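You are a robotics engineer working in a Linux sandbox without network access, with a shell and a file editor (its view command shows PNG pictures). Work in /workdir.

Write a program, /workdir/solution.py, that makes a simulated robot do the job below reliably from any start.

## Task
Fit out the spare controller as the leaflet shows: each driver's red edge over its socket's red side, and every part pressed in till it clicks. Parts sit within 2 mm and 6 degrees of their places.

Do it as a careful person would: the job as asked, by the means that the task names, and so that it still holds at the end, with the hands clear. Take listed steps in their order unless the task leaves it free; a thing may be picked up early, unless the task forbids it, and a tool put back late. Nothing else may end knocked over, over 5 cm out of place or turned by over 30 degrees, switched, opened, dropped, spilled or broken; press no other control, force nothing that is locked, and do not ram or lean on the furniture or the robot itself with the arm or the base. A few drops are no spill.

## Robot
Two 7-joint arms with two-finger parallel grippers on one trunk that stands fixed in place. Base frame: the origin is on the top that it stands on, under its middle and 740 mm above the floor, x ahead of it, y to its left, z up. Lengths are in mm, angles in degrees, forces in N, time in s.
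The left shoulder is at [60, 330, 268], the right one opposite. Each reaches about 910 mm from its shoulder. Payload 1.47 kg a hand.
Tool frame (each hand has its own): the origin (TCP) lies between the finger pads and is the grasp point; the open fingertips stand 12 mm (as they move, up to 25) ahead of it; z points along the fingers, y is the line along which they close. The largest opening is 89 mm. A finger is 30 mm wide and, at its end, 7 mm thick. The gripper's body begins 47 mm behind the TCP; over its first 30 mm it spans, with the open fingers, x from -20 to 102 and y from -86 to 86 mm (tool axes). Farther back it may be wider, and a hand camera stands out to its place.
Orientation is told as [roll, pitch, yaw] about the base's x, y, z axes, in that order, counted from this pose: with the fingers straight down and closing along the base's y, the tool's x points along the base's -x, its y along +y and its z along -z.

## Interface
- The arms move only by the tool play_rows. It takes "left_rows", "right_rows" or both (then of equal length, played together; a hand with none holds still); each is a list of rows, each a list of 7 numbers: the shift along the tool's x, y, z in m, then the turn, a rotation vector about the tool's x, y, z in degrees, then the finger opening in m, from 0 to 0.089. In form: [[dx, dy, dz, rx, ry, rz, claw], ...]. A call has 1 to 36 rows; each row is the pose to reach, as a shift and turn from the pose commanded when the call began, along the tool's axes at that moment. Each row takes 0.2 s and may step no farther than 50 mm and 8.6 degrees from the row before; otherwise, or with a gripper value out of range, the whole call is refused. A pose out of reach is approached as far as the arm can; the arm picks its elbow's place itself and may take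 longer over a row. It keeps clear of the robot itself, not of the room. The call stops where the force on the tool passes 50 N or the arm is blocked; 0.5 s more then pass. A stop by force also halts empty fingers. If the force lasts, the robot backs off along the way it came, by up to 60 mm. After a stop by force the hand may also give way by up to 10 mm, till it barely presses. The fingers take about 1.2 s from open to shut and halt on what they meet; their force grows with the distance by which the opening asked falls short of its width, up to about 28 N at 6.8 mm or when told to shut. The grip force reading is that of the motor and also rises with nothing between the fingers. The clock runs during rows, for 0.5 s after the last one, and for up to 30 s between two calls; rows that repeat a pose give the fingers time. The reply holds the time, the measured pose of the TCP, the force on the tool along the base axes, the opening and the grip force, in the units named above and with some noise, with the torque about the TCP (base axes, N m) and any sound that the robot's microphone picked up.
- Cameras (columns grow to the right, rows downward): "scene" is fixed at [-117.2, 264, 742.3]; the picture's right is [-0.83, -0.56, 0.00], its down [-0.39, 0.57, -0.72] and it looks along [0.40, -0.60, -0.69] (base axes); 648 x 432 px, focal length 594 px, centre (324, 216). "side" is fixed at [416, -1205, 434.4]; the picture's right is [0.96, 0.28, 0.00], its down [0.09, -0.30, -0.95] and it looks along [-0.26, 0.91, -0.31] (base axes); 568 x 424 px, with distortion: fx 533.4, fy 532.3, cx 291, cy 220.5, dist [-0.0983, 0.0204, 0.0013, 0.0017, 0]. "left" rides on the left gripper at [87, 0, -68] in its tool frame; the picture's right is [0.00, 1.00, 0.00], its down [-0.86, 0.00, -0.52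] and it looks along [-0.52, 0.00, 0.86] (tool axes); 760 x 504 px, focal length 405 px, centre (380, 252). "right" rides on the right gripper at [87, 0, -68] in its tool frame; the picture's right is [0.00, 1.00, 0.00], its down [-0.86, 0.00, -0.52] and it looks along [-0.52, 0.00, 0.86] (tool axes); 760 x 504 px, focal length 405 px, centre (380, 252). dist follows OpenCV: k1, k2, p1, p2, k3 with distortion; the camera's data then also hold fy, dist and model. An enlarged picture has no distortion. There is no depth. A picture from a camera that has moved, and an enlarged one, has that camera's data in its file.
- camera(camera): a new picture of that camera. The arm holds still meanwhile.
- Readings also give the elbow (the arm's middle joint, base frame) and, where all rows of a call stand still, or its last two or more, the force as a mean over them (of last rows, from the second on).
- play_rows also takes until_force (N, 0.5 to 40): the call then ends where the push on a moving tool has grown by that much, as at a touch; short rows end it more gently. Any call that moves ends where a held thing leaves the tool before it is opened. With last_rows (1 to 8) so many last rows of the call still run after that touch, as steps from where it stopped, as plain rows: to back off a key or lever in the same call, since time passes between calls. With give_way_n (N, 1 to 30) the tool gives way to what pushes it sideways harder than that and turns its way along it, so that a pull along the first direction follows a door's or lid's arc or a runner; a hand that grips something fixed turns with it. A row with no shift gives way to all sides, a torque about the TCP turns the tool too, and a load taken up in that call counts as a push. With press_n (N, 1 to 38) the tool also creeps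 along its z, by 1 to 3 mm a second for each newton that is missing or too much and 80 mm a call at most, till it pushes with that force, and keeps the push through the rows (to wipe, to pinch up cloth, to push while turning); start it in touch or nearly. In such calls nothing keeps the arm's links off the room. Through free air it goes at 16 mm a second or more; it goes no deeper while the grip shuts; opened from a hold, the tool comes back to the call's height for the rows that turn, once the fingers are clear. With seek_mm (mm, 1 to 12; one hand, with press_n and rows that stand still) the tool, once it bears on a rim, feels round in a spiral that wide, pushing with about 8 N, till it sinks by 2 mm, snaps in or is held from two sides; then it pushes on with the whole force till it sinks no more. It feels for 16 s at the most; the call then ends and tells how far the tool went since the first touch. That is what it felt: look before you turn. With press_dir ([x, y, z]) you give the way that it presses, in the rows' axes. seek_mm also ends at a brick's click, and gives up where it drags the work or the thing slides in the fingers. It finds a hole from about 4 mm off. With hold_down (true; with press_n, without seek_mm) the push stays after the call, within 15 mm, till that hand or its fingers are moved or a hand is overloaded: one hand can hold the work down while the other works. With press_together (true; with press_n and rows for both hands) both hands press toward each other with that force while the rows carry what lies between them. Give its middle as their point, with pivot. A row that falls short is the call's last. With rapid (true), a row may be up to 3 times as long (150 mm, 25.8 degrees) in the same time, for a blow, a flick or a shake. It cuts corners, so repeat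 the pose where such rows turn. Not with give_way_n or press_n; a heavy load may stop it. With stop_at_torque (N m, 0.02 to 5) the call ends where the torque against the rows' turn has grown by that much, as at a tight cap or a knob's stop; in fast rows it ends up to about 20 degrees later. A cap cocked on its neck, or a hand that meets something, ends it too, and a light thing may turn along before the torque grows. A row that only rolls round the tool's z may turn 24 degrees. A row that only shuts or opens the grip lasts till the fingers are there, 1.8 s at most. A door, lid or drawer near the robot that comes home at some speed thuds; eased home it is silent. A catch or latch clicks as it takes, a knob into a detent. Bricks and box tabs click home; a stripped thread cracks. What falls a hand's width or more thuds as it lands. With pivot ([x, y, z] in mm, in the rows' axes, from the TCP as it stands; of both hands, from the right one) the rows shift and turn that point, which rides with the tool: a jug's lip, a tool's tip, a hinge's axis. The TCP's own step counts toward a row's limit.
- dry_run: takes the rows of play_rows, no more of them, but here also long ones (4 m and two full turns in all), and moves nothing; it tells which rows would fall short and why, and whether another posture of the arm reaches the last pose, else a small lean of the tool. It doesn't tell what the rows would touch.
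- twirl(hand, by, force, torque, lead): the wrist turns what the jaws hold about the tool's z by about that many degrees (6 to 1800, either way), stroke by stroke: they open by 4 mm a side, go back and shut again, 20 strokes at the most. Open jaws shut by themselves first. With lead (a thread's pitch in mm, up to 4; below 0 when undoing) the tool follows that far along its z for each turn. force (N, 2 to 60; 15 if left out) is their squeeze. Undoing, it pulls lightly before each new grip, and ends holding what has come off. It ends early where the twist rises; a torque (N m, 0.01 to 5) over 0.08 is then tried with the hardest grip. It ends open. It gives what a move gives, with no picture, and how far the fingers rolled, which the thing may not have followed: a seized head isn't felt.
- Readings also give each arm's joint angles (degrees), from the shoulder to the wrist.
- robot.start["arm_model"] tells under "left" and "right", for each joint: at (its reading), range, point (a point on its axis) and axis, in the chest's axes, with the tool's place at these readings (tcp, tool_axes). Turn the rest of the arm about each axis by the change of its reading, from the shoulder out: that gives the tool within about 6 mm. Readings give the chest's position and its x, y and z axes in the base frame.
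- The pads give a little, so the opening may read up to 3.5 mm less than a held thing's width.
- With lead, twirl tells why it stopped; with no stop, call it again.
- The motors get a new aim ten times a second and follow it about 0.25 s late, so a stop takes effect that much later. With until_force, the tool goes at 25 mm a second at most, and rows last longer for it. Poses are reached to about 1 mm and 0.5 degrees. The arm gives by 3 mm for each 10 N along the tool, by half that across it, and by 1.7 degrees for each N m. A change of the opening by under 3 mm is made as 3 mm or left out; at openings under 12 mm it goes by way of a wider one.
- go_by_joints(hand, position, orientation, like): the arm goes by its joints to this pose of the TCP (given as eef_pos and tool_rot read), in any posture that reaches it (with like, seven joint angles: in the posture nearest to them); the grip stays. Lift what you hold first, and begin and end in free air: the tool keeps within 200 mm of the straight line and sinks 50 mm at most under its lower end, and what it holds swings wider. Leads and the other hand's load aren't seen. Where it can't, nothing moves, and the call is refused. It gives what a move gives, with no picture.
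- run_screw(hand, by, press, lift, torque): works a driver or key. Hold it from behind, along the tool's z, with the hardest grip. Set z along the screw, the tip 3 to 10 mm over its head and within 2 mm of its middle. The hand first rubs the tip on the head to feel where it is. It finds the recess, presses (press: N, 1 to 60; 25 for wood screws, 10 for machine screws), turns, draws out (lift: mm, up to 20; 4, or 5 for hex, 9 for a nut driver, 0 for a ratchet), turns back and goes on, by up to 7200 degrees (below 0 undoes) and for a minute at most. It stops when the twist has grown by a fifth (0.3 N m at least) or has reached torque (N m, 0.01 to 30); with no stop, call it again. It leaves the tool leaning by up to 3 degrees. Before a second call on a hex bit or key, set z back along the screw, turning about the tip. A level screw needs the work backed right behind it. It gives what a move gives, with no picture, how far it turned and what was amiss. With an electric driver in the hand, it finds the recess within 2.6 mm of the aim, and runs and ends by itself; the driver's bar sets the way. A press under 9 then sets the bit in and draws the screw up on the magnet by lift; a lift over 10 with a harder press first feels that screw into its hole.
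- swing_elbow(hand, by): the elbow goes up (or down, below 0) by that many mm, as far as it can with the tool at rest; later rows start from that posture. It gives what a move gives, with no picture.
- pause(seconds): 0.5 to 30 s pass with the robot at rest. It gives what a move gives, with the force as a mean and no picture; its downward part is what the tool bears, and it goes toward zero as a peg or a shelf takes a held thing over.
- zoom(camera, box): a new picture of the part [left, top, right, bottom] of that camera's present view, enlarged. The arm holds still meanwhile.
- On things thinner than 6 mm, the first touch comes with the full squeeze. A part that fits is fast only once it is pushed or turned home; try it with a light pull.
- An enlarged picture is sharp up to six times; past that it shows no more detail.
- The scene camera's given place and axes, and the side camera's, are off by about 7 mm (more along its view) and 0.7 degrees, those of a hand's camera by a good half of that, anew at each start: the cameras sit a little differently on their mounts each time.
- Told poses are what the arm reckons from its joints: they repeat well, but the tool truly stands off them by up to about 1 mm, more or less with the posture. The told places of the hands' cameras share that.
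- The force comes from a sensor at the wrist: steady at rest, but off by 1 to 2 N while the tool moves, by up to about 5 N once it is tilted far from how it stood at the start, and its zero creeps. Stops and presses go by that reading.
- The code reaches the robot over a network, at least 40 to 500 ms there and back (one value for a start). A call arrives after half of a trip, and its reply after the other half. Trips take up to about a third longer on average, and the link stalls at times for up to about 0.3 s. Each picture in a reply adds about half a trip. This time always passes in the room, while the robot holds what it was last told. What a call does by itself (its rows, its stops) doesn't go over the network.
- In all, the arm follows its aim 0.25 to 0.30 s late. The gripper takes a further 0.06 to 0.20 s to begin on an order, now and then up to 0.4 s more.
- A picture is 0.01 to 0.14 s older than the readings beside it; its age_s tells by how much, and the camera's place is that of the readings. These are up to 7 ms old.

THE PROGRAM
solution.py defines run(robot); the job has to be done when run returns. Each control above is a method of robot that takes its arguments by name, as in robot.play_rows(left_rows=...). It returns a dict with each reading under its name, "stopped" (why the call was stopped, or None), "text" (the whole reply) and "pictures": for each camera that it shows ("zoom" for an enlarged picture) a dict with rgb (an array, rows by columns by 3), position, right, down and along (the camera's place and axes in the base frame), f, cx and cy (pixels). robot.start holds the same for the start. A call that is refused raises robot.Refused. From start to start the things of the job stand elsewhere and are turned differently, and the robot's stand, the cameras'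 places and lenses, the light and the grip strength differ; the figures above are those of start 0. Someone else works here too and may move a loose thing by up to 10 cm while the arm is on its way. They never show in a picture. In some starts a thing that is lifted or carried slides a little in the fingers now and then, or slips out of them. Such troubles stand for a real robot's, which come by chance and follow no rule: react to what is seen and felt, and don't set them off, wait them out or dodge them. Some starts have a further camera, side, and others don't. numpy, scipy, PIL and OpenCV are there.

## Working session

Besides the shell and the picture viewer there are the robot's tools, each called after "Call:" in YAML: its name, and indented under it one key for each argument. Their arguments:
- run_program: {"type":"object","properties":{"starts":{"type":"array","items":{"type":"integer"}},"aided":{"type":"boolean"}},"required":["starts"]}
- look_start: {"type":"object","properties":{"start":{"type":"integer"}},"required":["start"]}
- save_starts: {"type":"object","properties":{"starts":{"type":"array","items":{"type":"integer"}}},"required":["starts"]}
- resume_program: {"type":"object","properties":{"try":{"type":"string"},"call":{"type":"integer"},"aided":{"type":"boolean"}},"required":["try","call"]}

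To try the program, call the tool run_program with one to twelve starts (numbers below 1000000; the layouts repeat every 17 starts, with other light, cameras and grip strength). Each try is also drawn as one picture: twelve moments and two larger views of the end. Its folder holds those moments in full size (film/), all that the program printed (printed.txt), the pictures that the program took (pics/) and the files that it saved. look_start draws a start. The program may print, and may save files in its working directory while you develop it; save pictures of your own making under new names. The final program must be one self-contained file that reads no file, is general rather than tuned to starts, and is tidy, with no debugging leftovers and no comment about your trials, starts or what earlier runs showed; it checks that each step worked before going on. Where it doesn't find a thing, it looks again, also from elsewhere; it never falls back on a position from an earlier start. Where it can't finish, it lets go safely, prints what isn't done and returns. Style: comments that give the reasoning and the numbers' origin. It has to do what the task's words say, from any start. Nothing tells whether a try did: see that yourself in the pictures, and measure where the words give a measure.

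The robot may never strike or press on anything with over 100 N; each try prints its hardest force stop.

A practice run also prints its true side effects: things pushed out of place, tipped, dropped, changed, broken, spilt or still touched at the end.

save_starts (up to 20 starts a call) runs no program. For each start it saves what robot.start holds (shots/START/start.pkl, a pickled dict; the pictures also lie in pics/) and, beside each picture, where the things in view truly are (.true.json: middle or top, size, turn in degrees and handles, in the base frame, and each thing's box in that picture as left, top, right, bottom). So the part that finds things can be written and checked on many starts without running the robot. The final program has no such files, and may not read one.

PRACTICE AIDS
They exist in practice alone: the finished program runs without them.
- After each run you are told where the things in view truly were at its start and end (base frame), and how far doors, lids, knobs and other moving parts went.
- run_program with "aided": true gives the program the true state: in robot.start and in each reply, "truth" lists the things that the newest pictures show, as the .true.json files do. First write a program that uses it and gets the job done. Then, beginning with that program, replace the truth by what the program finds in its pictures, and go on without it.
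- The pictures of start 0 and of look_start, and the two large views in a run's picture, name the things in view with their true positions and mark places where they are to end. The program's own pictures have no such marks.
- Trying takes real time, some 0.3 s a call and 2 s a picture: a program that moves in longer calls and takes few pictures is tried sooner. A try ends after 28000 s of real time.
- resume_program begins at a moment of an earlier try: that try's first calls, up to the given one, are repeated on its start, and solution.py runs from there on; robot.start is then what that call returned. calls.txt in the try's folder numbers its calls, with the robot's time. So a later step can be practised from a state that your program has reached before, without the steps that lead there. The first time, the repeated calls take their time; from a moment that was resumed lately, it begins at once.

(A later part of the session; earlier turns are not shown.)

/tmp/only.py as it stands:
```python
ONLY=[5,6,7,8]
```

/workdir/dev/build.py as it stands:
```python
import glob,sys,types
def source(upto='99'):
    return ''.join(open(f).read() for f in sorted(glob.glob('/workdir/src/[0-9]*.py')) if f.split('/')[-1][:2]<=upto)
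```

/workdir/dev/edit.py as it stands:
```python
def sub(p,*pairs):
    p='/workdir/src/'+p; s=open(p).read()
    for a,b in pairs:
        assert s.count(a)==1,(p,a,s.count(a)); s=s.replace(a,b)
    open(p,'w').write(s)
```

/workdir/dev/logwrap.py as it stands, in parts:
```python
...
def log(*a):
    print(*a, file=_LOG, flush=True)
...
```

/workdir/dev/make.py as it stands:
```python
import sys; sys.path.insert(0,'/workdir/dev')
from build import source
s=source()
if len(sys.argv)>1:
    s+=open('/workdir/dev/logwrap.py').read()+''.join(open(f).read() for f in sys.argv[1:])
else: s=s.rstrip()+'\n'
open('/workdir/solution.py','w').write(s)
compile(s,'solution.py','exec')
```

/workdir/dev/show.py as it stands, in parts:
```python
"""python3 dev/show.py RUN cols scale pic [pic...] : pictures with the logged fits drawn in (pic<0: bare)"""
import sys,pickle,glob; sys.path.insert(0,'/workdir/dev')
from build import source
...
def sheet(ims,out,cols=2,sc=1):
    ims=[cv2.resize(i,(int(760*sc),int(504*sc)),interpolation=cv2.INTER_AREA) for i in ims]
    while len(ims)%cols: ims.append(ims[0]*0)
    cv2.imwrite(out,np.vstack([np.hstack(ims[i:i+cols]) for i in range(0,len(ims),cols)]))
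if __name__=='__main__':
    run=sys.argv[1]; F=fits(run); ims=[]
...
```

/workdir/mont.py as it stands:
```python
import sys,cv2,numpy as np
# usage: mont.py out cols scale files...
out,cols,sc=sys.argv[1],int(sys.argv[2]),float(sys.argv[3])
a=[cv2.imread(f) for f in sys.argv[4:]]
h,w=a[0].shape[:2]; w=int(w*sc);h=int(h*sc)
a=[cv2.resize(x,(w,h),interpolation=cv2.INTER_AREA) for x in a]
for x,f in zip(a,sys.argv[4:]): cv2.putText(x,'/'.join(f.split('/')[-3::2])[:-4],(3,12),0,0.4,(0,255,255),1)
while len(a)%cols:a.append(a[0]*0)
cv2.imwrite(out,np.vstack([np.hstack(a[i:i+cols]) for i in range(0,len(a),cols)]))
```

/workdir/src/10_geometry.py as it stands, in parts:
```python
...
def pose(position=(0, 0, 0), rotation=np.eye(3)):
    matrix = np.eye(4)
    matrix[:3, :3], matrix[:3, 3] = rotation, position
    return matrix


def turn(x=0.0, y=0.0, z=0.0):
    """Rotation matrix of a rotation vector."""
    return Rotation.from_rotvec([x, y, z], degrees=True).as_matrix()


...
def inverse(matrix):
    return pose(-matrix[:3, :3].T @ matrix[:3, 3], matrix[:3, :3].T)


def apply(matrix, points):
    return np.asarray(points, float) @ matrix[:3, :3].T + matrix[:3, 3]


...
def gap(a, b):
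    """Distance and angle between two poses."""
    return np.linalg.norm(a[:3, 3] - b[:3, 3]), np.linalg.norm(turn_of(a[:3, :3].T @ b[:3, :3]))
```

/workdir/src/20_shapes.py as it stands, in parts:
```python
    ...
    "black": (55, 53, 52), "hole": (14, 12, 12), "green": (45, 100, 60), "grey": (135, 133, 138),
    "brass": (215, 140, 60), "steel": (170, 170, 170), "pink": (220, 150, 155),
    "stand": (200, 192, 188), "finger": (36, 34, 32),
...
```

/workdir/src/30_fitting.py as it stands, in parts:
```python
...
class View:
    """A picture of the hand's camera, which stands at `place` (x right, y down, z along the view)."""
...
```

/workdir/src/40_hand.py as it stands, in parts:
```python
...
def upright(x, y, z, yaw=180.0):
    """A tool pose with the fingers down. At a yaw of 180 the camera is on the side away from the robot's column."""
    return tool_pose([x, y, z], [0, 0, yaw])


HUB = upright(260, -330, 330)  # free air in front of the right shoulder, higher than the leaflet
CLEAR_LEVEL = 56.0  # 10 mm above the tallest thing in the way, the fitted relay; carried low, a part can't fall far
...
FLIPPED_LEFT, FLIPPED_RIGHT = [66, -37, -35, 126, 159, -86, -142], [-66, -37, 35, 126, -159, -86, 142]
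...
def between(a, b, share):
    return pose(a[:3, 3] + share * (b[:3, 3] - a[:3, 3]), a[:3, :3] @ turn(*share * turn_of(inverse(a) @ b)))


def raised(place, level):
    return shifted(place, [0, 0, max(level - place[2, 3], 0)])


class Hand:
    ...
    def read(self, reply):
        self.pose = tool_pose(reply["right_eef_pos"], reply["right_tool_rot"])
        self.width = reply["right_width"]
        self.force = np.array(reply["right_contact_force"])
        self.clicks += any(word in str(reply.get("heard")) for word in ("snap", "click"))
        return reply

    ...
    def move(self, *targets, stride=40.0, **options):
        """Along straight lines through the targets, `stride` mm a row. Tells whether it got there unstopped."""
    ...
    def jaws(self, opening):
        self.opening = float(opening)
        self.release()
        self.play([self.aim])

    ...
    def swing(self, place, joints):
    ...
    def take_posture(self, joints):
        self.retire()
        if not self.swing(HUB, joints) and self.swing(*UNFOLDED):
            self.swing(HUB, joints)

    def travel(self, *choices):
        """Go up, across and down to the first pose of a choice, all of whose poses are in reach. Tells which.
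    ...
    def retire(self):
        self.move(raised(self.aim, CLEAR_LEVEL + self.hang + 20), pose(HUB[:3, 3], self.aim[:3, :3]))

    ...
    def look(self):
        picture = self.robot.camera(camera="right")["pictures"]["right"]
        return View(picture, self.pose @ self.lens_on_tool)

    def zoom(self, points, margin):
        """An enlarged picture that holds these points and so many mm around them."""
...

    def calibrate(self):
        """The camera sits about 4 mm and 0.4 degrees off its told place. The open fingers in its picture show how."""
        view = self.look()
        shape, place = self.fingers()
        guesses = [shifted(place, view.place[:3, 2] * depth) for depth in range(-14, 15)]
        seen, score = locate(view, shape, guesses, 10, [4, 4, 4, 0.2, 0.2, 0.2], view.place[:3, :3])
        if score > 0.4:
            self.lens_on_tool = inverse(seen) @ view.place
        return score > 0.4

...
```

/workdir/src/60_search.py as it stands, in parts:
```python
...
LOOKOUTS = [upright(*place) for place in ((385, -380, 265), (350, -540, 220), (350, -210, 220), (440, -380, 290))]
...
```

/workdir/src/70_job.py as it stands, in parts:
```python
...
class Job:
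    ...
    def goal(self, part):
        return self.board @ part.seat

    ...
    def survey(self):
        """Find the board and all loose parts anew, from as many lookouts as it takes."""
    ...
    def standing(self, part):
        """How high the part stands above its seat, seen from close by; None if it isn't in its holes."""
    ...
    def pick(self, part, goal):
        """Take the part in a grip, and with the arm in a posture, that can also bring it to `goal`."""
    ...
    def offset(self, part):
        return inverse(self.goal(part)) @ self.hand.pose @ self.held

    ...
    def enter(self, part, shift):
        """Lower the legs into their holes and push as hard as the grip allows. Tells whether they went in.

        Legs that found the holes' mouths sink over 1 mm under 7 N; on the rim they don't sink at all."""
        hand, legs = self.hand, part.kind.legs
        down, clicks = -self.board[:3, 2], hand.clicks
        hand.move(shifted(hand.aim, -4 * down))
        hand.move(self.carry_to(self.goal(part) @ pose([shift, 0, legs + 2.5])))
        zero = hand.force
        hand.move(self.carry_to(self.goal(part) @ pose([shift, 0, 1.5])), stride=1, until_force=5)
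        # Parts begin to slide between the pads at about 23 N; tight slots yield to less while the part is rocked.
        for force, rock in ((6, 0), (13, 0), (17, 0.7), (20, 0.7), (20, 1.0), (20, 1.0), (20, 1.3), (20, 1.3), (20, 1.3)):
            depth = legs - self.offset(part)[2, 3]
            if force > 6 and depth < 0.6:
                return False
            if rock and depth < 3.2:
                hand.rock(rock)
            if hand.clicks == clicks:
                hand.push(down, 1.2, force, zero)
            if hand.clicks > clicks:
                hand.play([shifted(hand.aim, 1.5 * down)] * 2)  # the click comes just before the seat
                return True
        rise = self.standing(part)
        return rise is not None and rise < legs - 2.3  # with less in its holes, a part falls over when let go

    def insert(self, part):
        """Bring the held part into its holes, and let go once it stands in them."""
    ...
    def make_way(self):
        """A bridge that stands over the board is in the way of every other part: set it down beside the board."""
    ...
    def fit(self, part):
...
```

View /tmp/s.png

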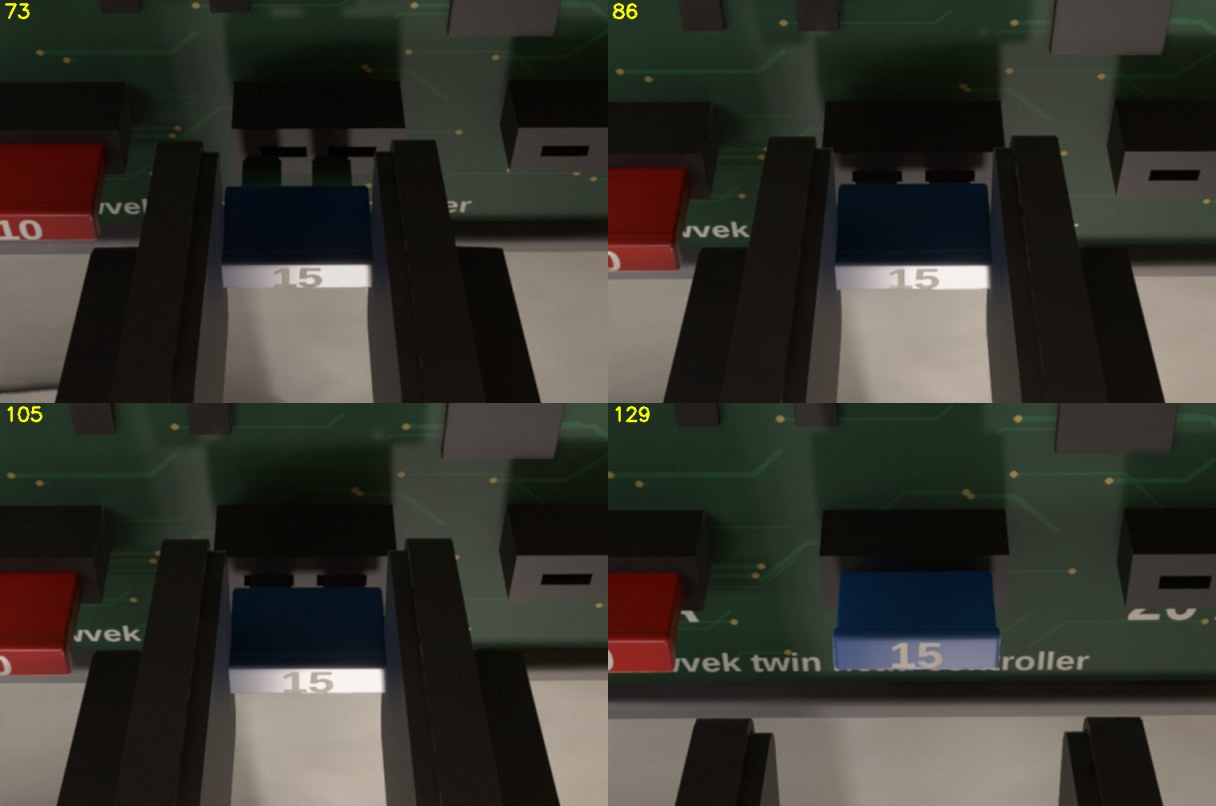

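```bash
cd /workdir
python3 - <<'E'
exec(open('dev/edit.py').read())
sub('70_job.py',
('''        rise = self.standing(part)
        return rise is not None and rise < legs - 2.3  # with less in its holes, a part falls over when let go
''','''        rise = self.standing(part) or self.offset(part)[2, 3]  # only a picture tells a slide in the fingers
        return rise < legs - 2.3  # with less in its holes, a part falls over when let go
'''))
sub('20_shapes.py',('''"steel": (170, 170, 170), ''','''"steel": (np.nan,) * 3, '''))
sub('40_hand.py',
('''HUB = upright''','''COLUMN = np.array([60.0, -330.0, 0.0])  # the right arm's foot
HUB = upright'''),
('''    def calibrate(self):''','''    def look_round(self, spot, margin):
        """Three enlarged pictures of a spot: from nearly above, and from 35 degrees to either side."""
        azimuth = np.degrees(np.arctan2(*(spot - COLUMN)[1::-1]))
        frame = pose([*spot[:2], 0], turn(z=np.clip(azimuth, -45, 45)))
        self.jaws(80)
        views = []
        for x, y in ((-65, 0), (-25, 85), (-25, -85)):  # the camera stands 87 mm ahead of the TCP
            self.travel(*[[frame @ upright(x + farther, y, 110)] for farther in (0, 25, 50, 75)])
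            views.append(self.zoom(np.array([spot]), margin))
        return views

    def calibrate(self):'''))
E
cat > dev/drop.py <<'E'
def experiment(robot):
    j=Job(robot); h=j.hand
    rng=np.random.default_rng(int(abs(robot.start['pictures']['scene']['position'][0])*100))
    h.take_posture(FLIPPED_LEFT); h.travel([LOOKOUTS[0]]); h.calibrate()
    j.survey(); j.make_way()
    out=[]
    for i,part in enumerate(j.parts):
        try:
            if i in FIT: j.fit(part); continue
            if part.place is None: continue
            start=part.place
            j.pick(part,j.goal(part))
            target=j.goal(part)@pose([0,0,part.kind.legs+12])@inverse(j.held); level=CLEAR_LEVEL+h.hang
            a,b=raised(h.aim,level),raised(target,level)
            h.move(a,stride=20)
            n=int(gap(a,b)[0]/20)+1; k=rng.integers(max(1,n//3),n+1)
            rows=h.rows([between(a,b,min(s/n,1)) for s in range(1,k+3)])
            for r in rows[max(k-2,0):]: r[6]=(h.holding+5)/1000
            rep=h.read(robot.play_rows(right_rows=rows)); h.aim=h.pose
            spot=apply(h.pose@j.held,part.shape.middle)*[1,1,0]+[0,0,12]
            h.jaws(part.kind.width+14)
            views=h.look_round(spot,45)
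            tr=robot.camera(camera='right').get('truth')
            log('DROP',part.name,spot,[t for t in tr if part.kind.name.split()[-1] in t['name']] if isinstance(tr,list) else tr)
            out.append(dict(index=i,spot=spot,views=[(cv2.imencode('.png',v.rgb)[1],v.f,v.centre,v.place) for v in views],board=j.board,truth=tr,
                known=[(k,j.goal(p) if p.home else p.place) for k,p in enumerate(j.parts) if p.home or p.place is not None]))
        except Trouble as e:
            print(part.name,e); h.jaws(60)
        _pickle.dump(out,open('drops.pkl','wb'))
    h.travel([LOOKOUTS[0]]); h.jaws(0); h.look()
E
echo "FIT=[0,2]" > /tmp/only.py; python3 dev/make.py dev/trace.py /tmp/only.py dev/drop.py
```

```text
(no output)
```

Call:
run_program:
  starts: [1,4,14]
  aided: true

```text
start 1: the program ran to its end; ended at 294 s after 273 calls; force stops 0; side effects: none; picture: runs/023_start1/film.png
truly, at the start (base frame, mm): blue stepper driver middle [232.0, -239.0, 16.0], turned -86.0 degrees; blue stepper driver middle [281.0, -186.0, 16.0], turned -86.0 degrees; blue stepper driver middle [336.0, -232.0, 16.0], turned -86.0 degrees; gold stepper driver middle [284.0, -236.0, 16.0], turned -86.0 degrees; gold stepper driver middle [229.0, -190.0, 16.0], turned -86.0 degrees; red fuse middle [375.0, -568.0, 15.0], turned -73.0 degrees; blue fuse middle [287.0, -595.0, 15.0], turned -73.0 degrees; yellow fuse middle [331.0, -581.0, 15.0], turned -73.0 degrees; bed relay middle [419.0, -555.0, 22.0], turned -73.0 degrees; fan bridge middle [377.0, -378.0, 22.0], turned -60.0 degrees; carriage leaflet middle [549.0, 88.0, 133.0], turned -90.0 degrees; thumb nut middle [266.0, 60.0, 41.0], turned -90.0 degrees; controller leaflet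 middle [588.0, -387.0, 133.0], turned -95.0 degrees; fuse stand middle [353.0, -575.0, 7.0], turned -73.0 degrees; carriage wheel middle [230.0, -112.0, 17.0], turned -90.0 degrees; wheel stand middle [230.0, -112.0, 9.0], turned -90.0 degrees
truly, at the end (base frame, mm): blue stepper driver middle [277.0, -405.0, 26.0], turned -90.0 degrees; blue stepper driver middle [277.0, -347.0, 26.0], turned -90.0 degrees; blue stepper driver middle [322.0, -256.0, 11.0], turned 24.0 degrees; gold stepper driver middle [301.0, -416.0, 24.0], turned 92.0 degrees; gold stepper driver middle [281.0, -276.0, 7.0], turned -60.0 degrees; red fuse middle [269.0, -528.0, 2.0], turned 47.0 degrees; blue fuse middle [242.0, -432.0, 14.0], turned 163.0 degrees; yellow fuse middle [248.0, -463.0, 14.0], turned -145.0 degrees; bed relay middle [299.0, -556.0, 11.0], turned 77.0 degrees; fan bridge middle [387.0, -383.0, 22.0], turned -78.0 degrees; carriage leaflet middle [549.0, 88.0, 133.0], turned -90.0 degrees; controller leaflet middle [588.0, -387.0, 133.0], turned -95.0 degrees; thumb nut middle [266.0, 60.0, 41.0], turned -90.0 degrees; fuse stand middle [354.0, -575.0, 7.0], turned -73.0 degrees; antistatic mat middle [283.0, -211.0, 2.0], turned -86.0 degrees; carriage wheel middle [230.0, -112.0, 17.0], turned -90.0 degrees

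start 4: the program ran to its end; ended at 275 s after 260 calls; force stops 0; side effects: none; picture: runs/023_start4/film.png
truly, at the start (base frame, mm): blue stepper driver middle [193.0, -248.0, 16.0], turned -95.0 degrees; blue stepper driver middle [249.0, -203.0, 16.0], turned -95.0 degrees; blue stepper driver middle [297.0, -257.0, 16.0], turned -95.0 degrees; gold stepper driver middle [245.0, -252.0, 16.0], turned -95.0 degrees; gold stepper driver middle [198.0, -198.0, 16.0], turned -95.0 degrees; red fuse middle [336.0, -573.0, 15.0], turned -92.0 degrees; blue fuse middle [244.0, -569.0, 15.0], turned -92.0 degrees; yellow fuse middle [290.0, -571.0, 15.0], turned -92.0 degrees; bed relay middle [382.0, -575.0, 22.0], turned -92.0 degrees; fan bridge middle [375.0, -411.0, 22.0], turned -99.0 degrees; carriage leaflet middle [549.0, 88.0, 133.0], turned -90.0 degrees; thumb nut middle [266.0, 60.0, 41.0], turned -90.0 degrees; thumb nut middle [266.0, 116.0, 41.0], turned -90.0 degrees; carriage wheel middle [266.0, 60.0, 19.0], turned -90.0 degrees; front plate middle [236.0, 88.0, 38.0], turned -90.0 degrees; carriage wheel middle [230.0, -112.0, 17.0], turned -90.0 degrees
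truly, at the end (base frame, mm): blue stepper driver middle [267.0, -288.0, 9.0], turned 92.0 degrees; blue stepper driver middle [277.0, -347.0, 26.0], turned -90.0 degrees; blue stepper driver middle [277.0, -405.0, 26.0], turned -90.0 degrees; gold stepper driver middle [242.0, -236.0, 15.0], turned -53.0 degrees; gold stepper driver middle [222.0, -228.0, 11.0], turned -170.0 degrees; red fuse middle [236.0, -431.0, 14.0], turned -23.0 degrees; blue fuse middle [234.0, -438.0, 17.0], turned 75.0 degrees; yellow fuse middle [248.0, -443.0, 18.0], turned 23.0 degrees; bed relay middle [319.0, -521.0, 8.0], turned -51.0 degrees; fan bridge middle [355.0, -417.0, 22.0], turned -93.0 degrees; controller leaflet middle [547.0, -456.0, 133.0], turned -90.0 degrees; carriage leaflet middle [549.0, 88.0, 133.0], turned -90.0 degrees; fuse stand middle [313.0, -573.0, 7.0], turned -92.0 degrees; antistatic mat middle [247.0, -227.0, 2.0], turned -95.0 degrees; thumb nut middle [266.0, 60.0, 41.0], turned -90.0 degrees; thumb nut middle [266.0, 116.0, 41.0], turned -90.0 degrees

start 14: the program ran to its end; ended at 338 s after 245 calls; force stops 0; side effects: none; picture: runs/023_start14/film.png
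truly, at the start (base frame, mm): blue stepper driver middle [141.0, -159.0, 16.0], turned -82.0 degrees; blue stepper driver middle [185.0, -103.0, 16.0], turned -82.0 degrees; blue stepper driver middle [244.0, -145.0, 16.0], turned -82.0 degrees; gold stepper driver middle [192.0, -152.0, 16.0], turned -82.0 degrees; gold stepper driver middle [134.0, -110.0, 16.0], turned -82.0 degrees; red fuse middle [283.0, -516.0, 15.0], turned -115.0 degrees; blue fuse middle [199.0, -477.0, 15.0], turned -115.0 degrees; yellow fuse middle [241.0, -497.0, 15.0], turned -115.0 degrees; bed relay middle [325.0, -535.0, 22.0], turned -115.0 degrees; fan bridge middle [352.0, -299.0, 22.0], turned -92.0 degrees; carriage leaflet middle [549.0, 188.0, 133.0], turned -90.0 degrees; carriage wheel middle [230.0, -12.0, 17.0], turned -90.0 degrees; controller leaflet middle [558.0, -315.0, 133.0], turned -74.0 degrees; wheel stand middle [230.0, -12.0, 9.0], turned -90.0 degrees; thumb nut middle [266.0, 160.0, 41.0], turned -90.0 degrees; carriage wheel middle [266.0, 160.0, 19.0], turned -90.0 degrees
truly, at the end (base frame, mm): blue stepper driver middle [277.0, -305.0, 26.0], turned -90.0 degrees; blue stepper driver middle [277.0, -247.0, 26.0], turned -90.0 degrees; blue stepper driver middle [248.0, -121.0, 11.0], turned 64.0 degrees; gold stepper driver middle [141.0, -141.0, 16.0], turned -82.0 degrees; gold stepper driver middle [151.0, -217.0, 7.0], turned 55.0 degrees; red fuse middle [212.0, -423.0, 4.0], turned -8.0 degrees; blue fuse middle [198.0, -357.0, 16.0], turned -97.0 degrees; yellow fuse middle [179.0, -440.0, 2.0], turned -148.0 degrees; bed relay middle [276.0, -430.0, 11.0], turned -58.0 degrees; fan bridge middle [409.0, -288.0, 22.0], turned -63.0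 degrees; controller leaflet middle [559.0, -315.0, 133.0], turned -74.0 degrees; carriage leaflet middle [549.0, 188.0, 133.0], turned -90.0 degrees; carriage wheel middle [230.0, -12.0, 17.0], turned -90.0 degrees; fuse stand middle [262.0, -506.0, 7.0], turned -115.0 degrees; wheel stand middle [230.0, -12.0, 9.0], turned -90.0 degrees; thumb nut middle [266.0, 160.0, 41.0], turned -90.0 degrees
gold driver in socket E2 it is no longer where it was seen
```

```bash
cd /workdir; grep -h DROP runs/023_start1/log.txt | sed -n '3p;5p' | cut -c1-600; cat > dev/drops.py <<'E'
import sys,pickle,glob; sys.path.insert(0,'/workdir/dev')
from show import *
def load(pattern):
    out=[]
    for f in sorted(glob.glob(pattern+'/drops.pkl')):
        for d in pickle.load(open(f,'rb')):
            d['run']=f.split('/')[-2]
            d['views']=[View(dict(rgb=cv2.imdecode(b,1),f=ff,cx=c[0]+.5,cy=c[1]+.5),p) for b,ff,c,p in d['views']]
            out.append(d)
    return out
if __name__=='__main__':
    D=load(sys.argv[1]); ims=[]
    for k,d in enumerate(D):
        im=d['views'][0].rgb[...,::-1].copy(); cv2.putText(im,f"{k}:{d['index']}",(5,50),0,1.8,(0,255,255),4); ims.append(im)
    sheet(ims,'/tmp/s.png',5,0.38)
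E
python3 dev/drops.py 'runs/023_*'
```

```text
DROP gold driver in socket E2 [ 275.95 -462.84   12.  ] [{'name': 'blue stepper driver', 'centre': [277.0, -405.0, 26.0], 'size': [16.0, 20.0, 23.0], 'yaw': -90.0, 'tilt': 0, 'foot_top_z': [15.0, 38.0]}, {'name': 'blue stepper driver', 'centre': [277.0, -347.0, 26.0], 'size': [16.0, 20.0, 23.0], 'yaw': -90.0, 'tilt': 0, 'foot_top_z': [15.0, 38.0]}, {'name': 'blue stepper driver', 'centre': [322.0, -256.0, 11.0], 'size': [16.0, 20.0, 23.0], 'yaw': 24.0, 'tilt': 102, 'foot_top_z': [1.0, 21.0]}, {'name': 'gold stepper driver', 'centre': [301.0, -416.0, 24.0], 'size': [16.0, 20.0, 23.0], 'yaw': 92
DROP blue fuse in the 15 A holder [ 221.63 -381.49   12.  ] [{'name': 'red fuse', 'centre': [282.0, -534.0, 2.0], 'size': [19.0, 5.0, 19.0], 'yaw': 35.0, 'tilt': 87, 'foot_top_z': [-1.0, 6.0]}, {'name': 'blue fuse', 'centre': [242.0, -432.0, 14.0], 'size': [19.0, 5.0, 19.0], 'yaw': 163.0, 'tilt': 87, 'foot_top_z': [11.0, 18.0]}, {'name': 'yellow fuse', 'centre': [331.0, -581.0, 15.0], 'size': [19.0, 5.0, 19.0], 'yaw': -73.0, 'tilt': 0, 'foot_top_z': [6.0, 25.0]}, {'name': 'fuse stand', 'centre': [353.0, -575.0, 7.0], 'size': [48.0, 176.0, 13.0], 'yaw': -73.0, 'tilt': 0, 'foot_top_z': [0.0, 13.
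```

View /tmp/s.png

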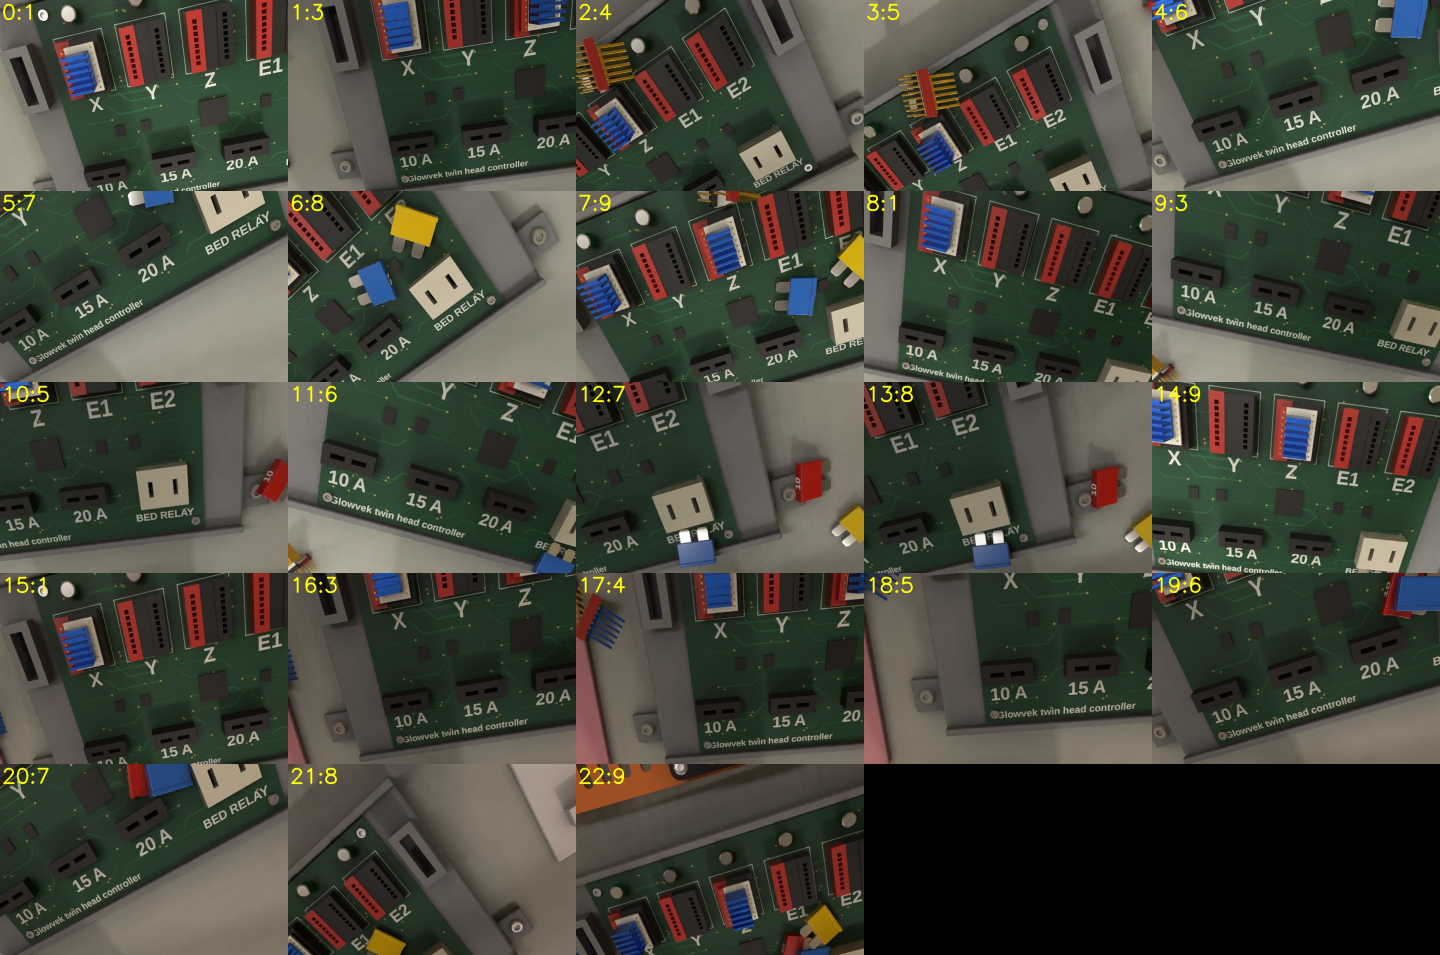

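```bash
cd /workdir
python3 - <<'E'
import pickle,glob
for f in sorted(glob.glob('runs/023_*/drops.pkl')):
    seen={}
    for d in pickle.load(open(f,'rb')):
        for t in d['truth']:
            if any(w in t['name'] for w in('driver','d fuse','e fuse','w fuse','relay','bridge')) and (t['tilt']>3 or 'bridge' in t['name']): seen[(t['name'],tuple(t['centre']))]=t
    print(f.split('/')[1],'; '.join(f"{t['name'].replace(' stepper driver',' D')} {[int(c) for c in t['centre']]} tilt{t['tilt']}" for t in seen.values()))
E
```

```text
023_start1 blue D [322, -256, 11] tilt102; fan bridge [378, -378, 22] tilt0; gold D [281, -276, 7] tilt102; gold D [301, -416, 24] tilt120; red fuse [282, -534, 2] tilt87; blue fuse [242, -432, 14] tilt87; yellow fuse [248, -463, 14] tilt87; red fuse [269, -528, 2] tilt87; bed relay [299, -556, 11] tilt94; fan bridge [387, -383, 22] tilt180
023_start14 blue D [248, -121, 11] tilt102; fan bridge [352, -299, 22] tilt0; gold D [151, -217, 7] tilt102; red fuse [211, -422, 5] tilt72; blue fuse [198, -357, 16] tilt71; red fuse [212, -423, 4] tilt69; yellow fuse [179, -440, 2] tilt87; bed relay [276, -430, 11] tilt90; fan bridge [409, -288, 22] tilt180
023_start4 blue D [248, -277, 10] tilt120; fan bridge [375, -411, 22] tilt0; gold D [222, -228, 11] tilt102; blue D [267, -288, 9] tilt105; gold D [242, -236, 15] tilt107; red fuse [236, -436, 14] tilt87; red fuse [237, -436, 14] tilt87; blue fuse [239, -440, 19] tilt88; red fuse [236, -431, 14] tilt87; blue fuse [234, -438, 17] tilt87; yellow fuse [248, -443, 18] tilt109; bed relay [319, -521, 8] tilt90; fan bridge [376, -410, 22] tilt0; fan bridge [355, -417, 22] tilt0
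```

```bash
cd /workdir
cat > dev/reach.py <<'E'
def experiment(robot):
    j=Job(robot); h=j.hand
    for name,post in (('L',FLIPPED_LEFT),('R',FLIPPED_RIGHT)):
        h.take_posture(post); h.jaws(30)
        for x,y in ((370,-120),(330,-160),(390,-200),(390,-330),(350,-330),(370,-540),(330,-620),(250,-620)):
            az=np.degrees(np.arctan2(y+330,x-60)); res=[]
            for head in (az,az/2,0):
                def P(z,lean,back=0): return pose([x,y,z],turn(z=head))@pose([-back,0,0],turn(y=-lean))@upright(0,0,0)
                r=''
                for L in (60,70,75):
                    t=robot.dry_run(right_rows=h.rows([P(150,0,40),P(120,L),P(20,L),P(120,L),P(150,0,40),P(40,-25)]))['text']
                    r+='Y' if 'every' in t else 'n'
                    if 'every' not in t: log('   ',name,x,y,round(head),L,t[:150])
                res.append(r)
            log('REACH',name,x,y,round(az),res)
        x,y=(370,-120) if name=='L' else (330,-600)
        head=np.degrees(np.arctan2(y+330,x-60))
        h.move(P(200,0,60)); h.move(P(130,70)); log('JOINTS'); robot.camera(camera='scene'); h.look(); h.move(P(200,0,60))
E
python3 dev/make.py dev/trace.py dev/reach.py
```

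```text
(no output)
```

Call:
run_program:
  starts: [9]

```text
start 9: the program ran to its end; ended at 79 s after 160 calls; force stops 0; side effects: none; picture: runs/024_start9/film.png
truly, at the start (base frame, mm): blue stepper driver middle [254.0, -244.0, 16.0], turned -85.0 degrees; blue stepper driver middle [302.0, -189.0, 16.0], turned -85.0 degrees; blue stepper driver middle [358.0, -235.0, 16.0], turned -85.0 degrees; gold stepper driver middle [306.0, -239.0, 16.0], turned -85.0 degrees; gold stepper driver middle [250.0, -194.0, 16.0], turned -85.0 degrees; red fuse middle [341.0, -579.0, 15.0], turned -64.0 degrees; blue fuse middle [258.0, -619.0, 15.0], turned -64.0 degrees; yellow fuse middle [299.0, -599.0, 15.0], turned -64.0 degrees; bed relay middle [382.0, -559.0, 22.0], turned -64.0 degrees; fan bridge middle [372.0, -414.0, 22.0], turned -79.0 degrees; carriage leaflet middle [549.0, 88.0, 133.0], turned -90.0 degrees; thumb nut middle [266.0, 60.0, 41.0], turned -90.0 degrees; carriage wheel middle [266.0, 60.0, 19.0], turned -90.0 degrees; thumb nut middle [266.0, 116.0, 41.0], turned -90.0 degrees; front plate middle [236.0, 88.0, 38.0], turned -90.0 degrees; carriage wheel middle [230.0, -112.0, 17.0], turned -90.0 degrees
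truly, at the end (base frame, mm): blue stepper driver middle [254.0, -244.0, 16.0], turned -85.0 degrees; blue stepper driver middle [302.0, -189.0, 16.0], turned -85.0 degrees; blue stepper driver middle [358.0, -235.0, 16.0], turned -85.0 degrees; gold stepper driver middle [306.0, -239.0, 16.0], turned -85.0 degrees; gold stepper driver middle [250.0, -194.0, 16.0], turned -85.0 degrees; red fuse middle [341.0, -579.0, 15.0], turned -64.0 degrees; blue fuse middle [258.0, -619.0, 15.0], turned -64.0 degrees; yellow fuse middle [299.0, -599.0, 15.0], turned -64.0 degrees; bed relay middle [382.0, -559.0, 22.0], turned -64.0 degrees; fan bridge middle [372.0, -414.0, 22.0], turned -79.0 degrees; fuse stand middle [320.0, -589.0, 7.0], turned -64.0 degrees; carriage leaflet middle [549.0, 88.0, 133.0], turned -90.0 degrees; thumb nut middle [266.0, 60.0, 41.0], turned -90.0 degrees; carriage wheel middle [266.0, 60.0, 19.0], turned -90.0 degrees; thumb nut middle [266.0, 116.0, 41.0], turned -90.0 degrees; front plate middle [236.0, 88.0, 38.0], turned -90.0 degrees
```

```bash
cd /workdir && grep REACH runs/024_start9/log.txt; grep -B1 JOINTS runs/024_start9/log.txt | grep -o 'p=.*' | cut -c1-200; grep '^    ' runs/024_start9/log.txt | cut -c1-150 | awk 'NR%6==0' | head; ls runs/024_start9/pics; python3 mont.py /tmp/m.png 2 0.9 runs/024_start9/pics/*[1-9]*_scene.png
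```

```text
REACH L 370 -120 34 ['nnn', 'nnn', 'nnn']
REACH L 330 -160 32 ['nnn', 'nnn', 'nnn']
REACH L 390 -200 22 ['nnn', 'nnn', 'nYn']
REACH L 390 -330 0 ['nnn', 'nnn', 'nnn']
REACH L 350 -330 0 ['nnn', 'nnn', 'nnn']
REACH L 370 -540 -34 ['nnn', 'YYY', 'YYY']
REACH L 330 -620 -47 ['YYY', 'YYY', 'nnn']
REACH L 250 -620 -57 ['nnn', 'YYY', 'nnn']
REACH R 370 -120 34 ['nnn', 'nnn', 'nnn']
REACH R 330 -160 32 ['nnn', 'nnn', 'nnn']
REACH R 390 -200 22 ['nnn', 'nnn', 'YYn']
REACH R 390 -330 0 ['nnn', 'nnn', 'nnn']
REACH R 350 -330 0 ['nnn', 'nnn', 'nnn']
REACH R 370 -540 -34 ['Ynn', 'YYn', 'YYY']
REACH R 330 -620 -47 ['nnn', 'YYY', 'nnn']
REACH R 250 -620 -57 ['nnn', 'nnn', 'nnn']
p=[368.3, -120.9, 131.5] r=[-0.4, 68.3, -146.2] F=[0.2, 0.2, 0.1] T=[-0.06, 0.06, 0.01] w=30.5 g=0.1 q=[154, -56, -122, 175, 3, -95, -48] stop=None ["right joints allow a turn about the tool's z of: [
p=[329.1, -599.6, 131.9] r=[0.3, 68.0, 135.3] F=[0.2, -0.1, 0.3] T=[0.01, 0.09, -0.03] w=30.5 g=0.2 q=[11, -54, -86, 172, -175, 42, 118] stop=None ["right joints allow a turn about the tool's z of: [1
    L 370 -120 17 75 right hand would fall short: row 6 (row 6: the arm would meet the other arm; short by 116.0 mm and 25.0 degrees; no clear posture
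    L 330 -160 32 75 right hand would fall short: row 2, 3, 4, 5, 6 (row 2: the arm would meet the robot's body; short by 21.0 mm and 32.0 degrees; no
    L 330 -160 0 75 right hand would fall short: row 2, 3, 4, 6 (row 2: the arm would meet the robot's body; short by 9.0 mm and 14.0 degrees; another
    L 390 -200 11 75 right hand would fall short: row 2, 3, 4, 5, 6 (row 2: the arm would meet the robot's body; short by 11.0 mm and 16.0 degrees; an
    L 390 -330 0 60 right hand would fall short: row 3, 4 (row 3: the arm would meet the robot's body; short by 96.0 mm and 0.0 degrees; another postu
    L 350 -330 0 60 right hand would fall short: row 2, 3, 4, 5 (row 2: the arm would meet the robot's body; short by 19.0 mm and 22.0 degrees; anothe
    L 350 -330 0 60 right hand would fall short: row 2, 3, 4, 5 (row 2: the arm would meet the robot's body; short by 19.0 mm and 22.0 degrees; anothe
    L 330 -620 0 60 right hand would fall short: row 2, 3, 4, 5 (row 2: joint 7 at its end (1 is at the shoulder); short by 11.0 mm and 14.0 degrees; 
    L 250 -620 0 60 right hand would fall short: row 2, 3, 4, 5 (row 2: joint 6, 7 at its end (1 is at the shoulder); short by 26.0 mm and 31.0 degree
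    R 370 -120 17 60 right hand would fall short: row 6 (row 6: the arm would meet the other arm; short by 112.0 mm and 24.0 degrees; no clear posture
000_left.json
000_left.png
000_right.json
000_right.png
000_scene.json
000_scene.png
000_side.json
000_side.png
083_scene.json
083_scene.png
084_right.json
084_right.png
169_scene.json
169_scene.png
170_right.json
170_right.png
```

View /tmp/m.png

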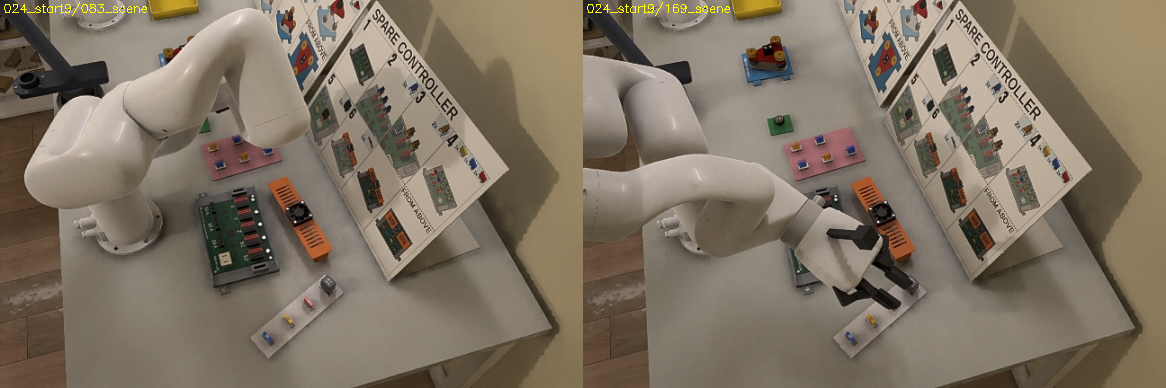

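```bash
cd /workdir
cat > dev/reach.py <<'E'
def experiment(robot):
    j=Job(robot); h=j.hand
    h.retire(); h.jaws(30)
    def P(z,lean,back=0): return pose([x,y,z],turn(z=head))@pose([-back,0,0],turn(y=-lean))@upright(0,0,0)
    for x,y in ((130,-540),(130,-660),(200,-560),(200,-670),(280,-560),(280,-670),(350,-540),(350,-660)):
        res=[]
        for head in (70,90,115,140):
            ok=h.swing(P(200,0,40),[-50,-20,0,110,0,90,0]); r='' if ok else 'X'
            for L in (62,75):
                t=robot.dry_run(right_rows=h.rows([P(120,L,40),P(18,L),P(120,L,40),P(150,0,40),P(40,-25)]))['text']
                r+='Y' if 'every' in t else 'n'
                if 'every' not in t: log('   ',x,y,round(head),L,t[:150])
            res.append(r)
        log('REACH',x,y,res)
    for x,y,head in ((130,-540,90),(350,-660,90),(280,-670,140)):
        h.swing(P(200,0,40),[-50,-20,0,110,0,90,0]); h.move(P(120,70,40),P(100,70)); log('JOINTS'); robot.camera(camera='scene'); h.move(P(120,70,40),P(150,0,40),P(150,-20,40))
        for hy in (-243,-281,-319,-343,-381,-419):
            t=robot.dry_run(right_rows=h.rows([pose([221,hy,z],turn(y=20))@upright(0,0,0) for z in (110,45)]))['text']; log('HOLDER',hy,t[:130])
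E
python3 dev/make.py dev/trace.py dev/reach.py
```

```text
(no output)
```

Call:
run_program:
  starts: [4]

```text
start 4: the program ran to its end; ended at 141 s after 128 calls; force stops 0; side effects: none; picture: runs/025_start4/film.png
truly, at the start (base frame, mm): blue stepper driver middle [193.0, -248.0, 16.0], turned -95.0 degrees; blue stepper driver middle [249.0, -203.0, 16.0], turned -95.0 degrees; blue stepper driver middle [297.0, -257.0, 16.0], turned -95.0 degrees; gold stepper driver middle [245.0, -252.0, 16.0], turned -95.0 degrees; gold stepper driver middle [198.0, -198.0, 16.0], turned -95.0 degrees; red fuse middle [336.0, -573.0, 15.0], turned -92.0 degrees; blue fuse middle [244.0, -569.0, 15.0], turned -92.0 degrees; yellow fuse middle [290.0, -571.0, 15.0], turned -92.0 degrees; bed relay middle [382.0, -575.0, 22.0], turned -92.0 degrees; fan bridge middle [375.0, -411.0, 22.0], turned -99.0 degrees; carriage leaflet middle [549.0, 88.0, 133.0], turned -90.0 degrees; thumb nut middle [266.0, 60.0, 41.0], turned -90.0 degrees; thumb nut middle [266.0, 116.0, 41.0], turned -90.0 degrees; carriage wheel middle [266.0, 60.0, 19.0], turned -90.0 degrees; front plate middle [236.0, 88.0, 38.0], turned -90.0 degrees; carriage wheel middle [230.0, -112.0, 17.0], turned -90.0 degrees
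truly, at the end (base frame, mm): blue stepper driver middle [193.0, -248.0, 16.0], turned -95.0 degrees; blue stepper driver middle [249.0, -203.0, 16.0], turned -95.0 degrees; blue stepper driver middle [297.0, -257.0, 16.0], turned -95.0 degrees; gold stepper driver middle [245.0, -252.0, 16.0], turned -95.0 degrees; gold stepper driver middle [198.0, -198.0, 16.0], turned -95.0 degrees; red fuse middle [336.0, -573.0, 15.0], turned -92.0 degrees; blue fuse middle [244.0, -569.0, 15.0], turned -92.0 degrees; yellow fuse middle [290.0, -571.0, 15.0], turned -92.0 degrees; bed relay middle [382.0, -575.0, 22.0], turned -92.0 degrees; fan bridge middle [375.0, -411.0, 22.0], turned -99.0 degrees; fuse stand middle [313.0, -572.0, 7.0], turned -92.0 degrees; carriage leaflet middle [549.0, 88.0, 133.0], turned -90.0 degrees; controller leaflet middle [547.0, -456.0, 133.0], turned -90.0 degrees; thumb nut middle [266.0, 60.0, 41.0], turned -90.0 degrees; thumb nut middle [266.0, 116.0, 41.0], turned -90.0 degrees; carriage wheel middle [266.0, 60.0, 19.0], turned -90.0 degrees
```

```bash
cd /workdir && grep REACH runs/025_start4/log.txt; grep -B1 JOINTS runs/025_start4/log.txt | grep -o 'p=.*' | sed 's/F=.* q=/q=/' | cut -c1-110; grep HOLDER runs/025_start4/log.txt | sed 's/right hand would fall short//;s/(1 is at the shoulder)//' | cut -c1-100; grep '^    ' runs/025_start4/log.txt | cut -c1-140 | awk 'NR%3==0' | head -6; python3 mont.py /tmp/m.png 3 0.75 $(ls runs/025_start4/pics/*_scene.png | tail -3)
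```

```text
REACH 130 -540 ['nn', 'nn', 'nn', 'nn']
REACH 130 -660 ['YY', 'YY', 'YY', 'YY']
REACH 200 -560 ['YY', 'YY', 'YY', 'nn']
REACH 200 -670 ['YY', 'YY', 'YY', 'YY']
REACH 280 -560 ['YY', 'YY', 'YY', 'nn']
REACH 280 -670 ['YY', 'YY', 'Yn', 'Yn']
REACH 350 -540 ['YY', 'YY', 'YY', 'YY']
REACH 350 -660 ['YY', 'YY', 'nn', 'nn']
p=[130.7, -539.0, 99.6] r=[1.1, 70.2, -88.9] q=[26, -96, -97, 118, -34, 121, -107] stop=None ["right joints al
p=[350.4, -659.7, 100.1] r=[0.5, 70.1, -89.6] q=[77, -91, -98, 69, -26, 118, -112] stop=None ["right joints al
p=[279.3, -669.8, 100.0] r=[-0.8, 70.1, -40.7] q=[-43, 58, -12, 67, -6, 124, 164] stop=None ["right joints all
HOLDER -243 every row is in reach
HOLDER -281 every row is in reach
HOLDER -319 every row is in reach
HOLDER -343 every row is in reach
HOLDER -381 every row is in reach
HOLDER -419 every row is in reach
HOLDER -243 every row is in reach
HOLDER -281 every row is in reach
HOLDER -319 every row is in reach
HOLDER -343 every row is in reach
HOLDER -381 every row is in reach
HOLDER -419 every row is in reach
HOLDER -243 : row 1, 2 (row 1: joint 2, 7 at its end ; short by 308.0 mm and 94.0 degrees; an
HOLDER -281 : row 1, 2 (row 1: joint 2, 7 at its end ; short by 279.0 mm and 92.0 degrees; an
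HOLDER -319 : row 1, 2 (row 1: joint 2, 7 at its end ; short by 251.0 mm and 90.0 degrees; an
HOLDER -343 : row 1, 2 (row 1: joint 2, 7 at its end ; short by 234.0 mm and 89.0 degrees; an
HOLDER -381 : row 1, 2 (row 1: joint 2, 7 at its end ; short by 207.0 mm and 87.0 degrees; an
HOLDER -419 : row 1, 2 (row 1: joint 2, 7 at its end ; short by 181.0 mm and 86.0 degrees; an
    130 -540 90 62 right hand would fall short: row 5 (row 5: joint 4 at its end (1 is at the shoulder); short by 40.0 mm and 9.0 degrees; a
    130 -540 115 75 right hand would fall short: row 1, 2, 3, 4, 5 (row 1: joint 1 at its end (1 is at the shoulder); short by 24.0 mm and 2
    200 -560 140 62 right hand would fall short: row 5 (row 5: joint 4, 7 at its end (1 is at the shoulder); short by 20.0 mm and 4.0 degree
    280 -560 140 75 right hand would fall short: row 1, 2, 3, 5 (row 1: joint 1 at its end (1 is at the shoulder); short by 8.0 mm and 8.0 d
    350 -660 115 62 right hand would fall short: row 3 (row 3: the arm is stretched; short by 12.0 mm and 0.0 degrees; another posture of th
    350 -660 140 75 right hand would fall short: row 1, 2, 3, 4 (row 1: joint 7 at its end (1 is at the shoulder); short by 17.0 mm and 16.0
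```

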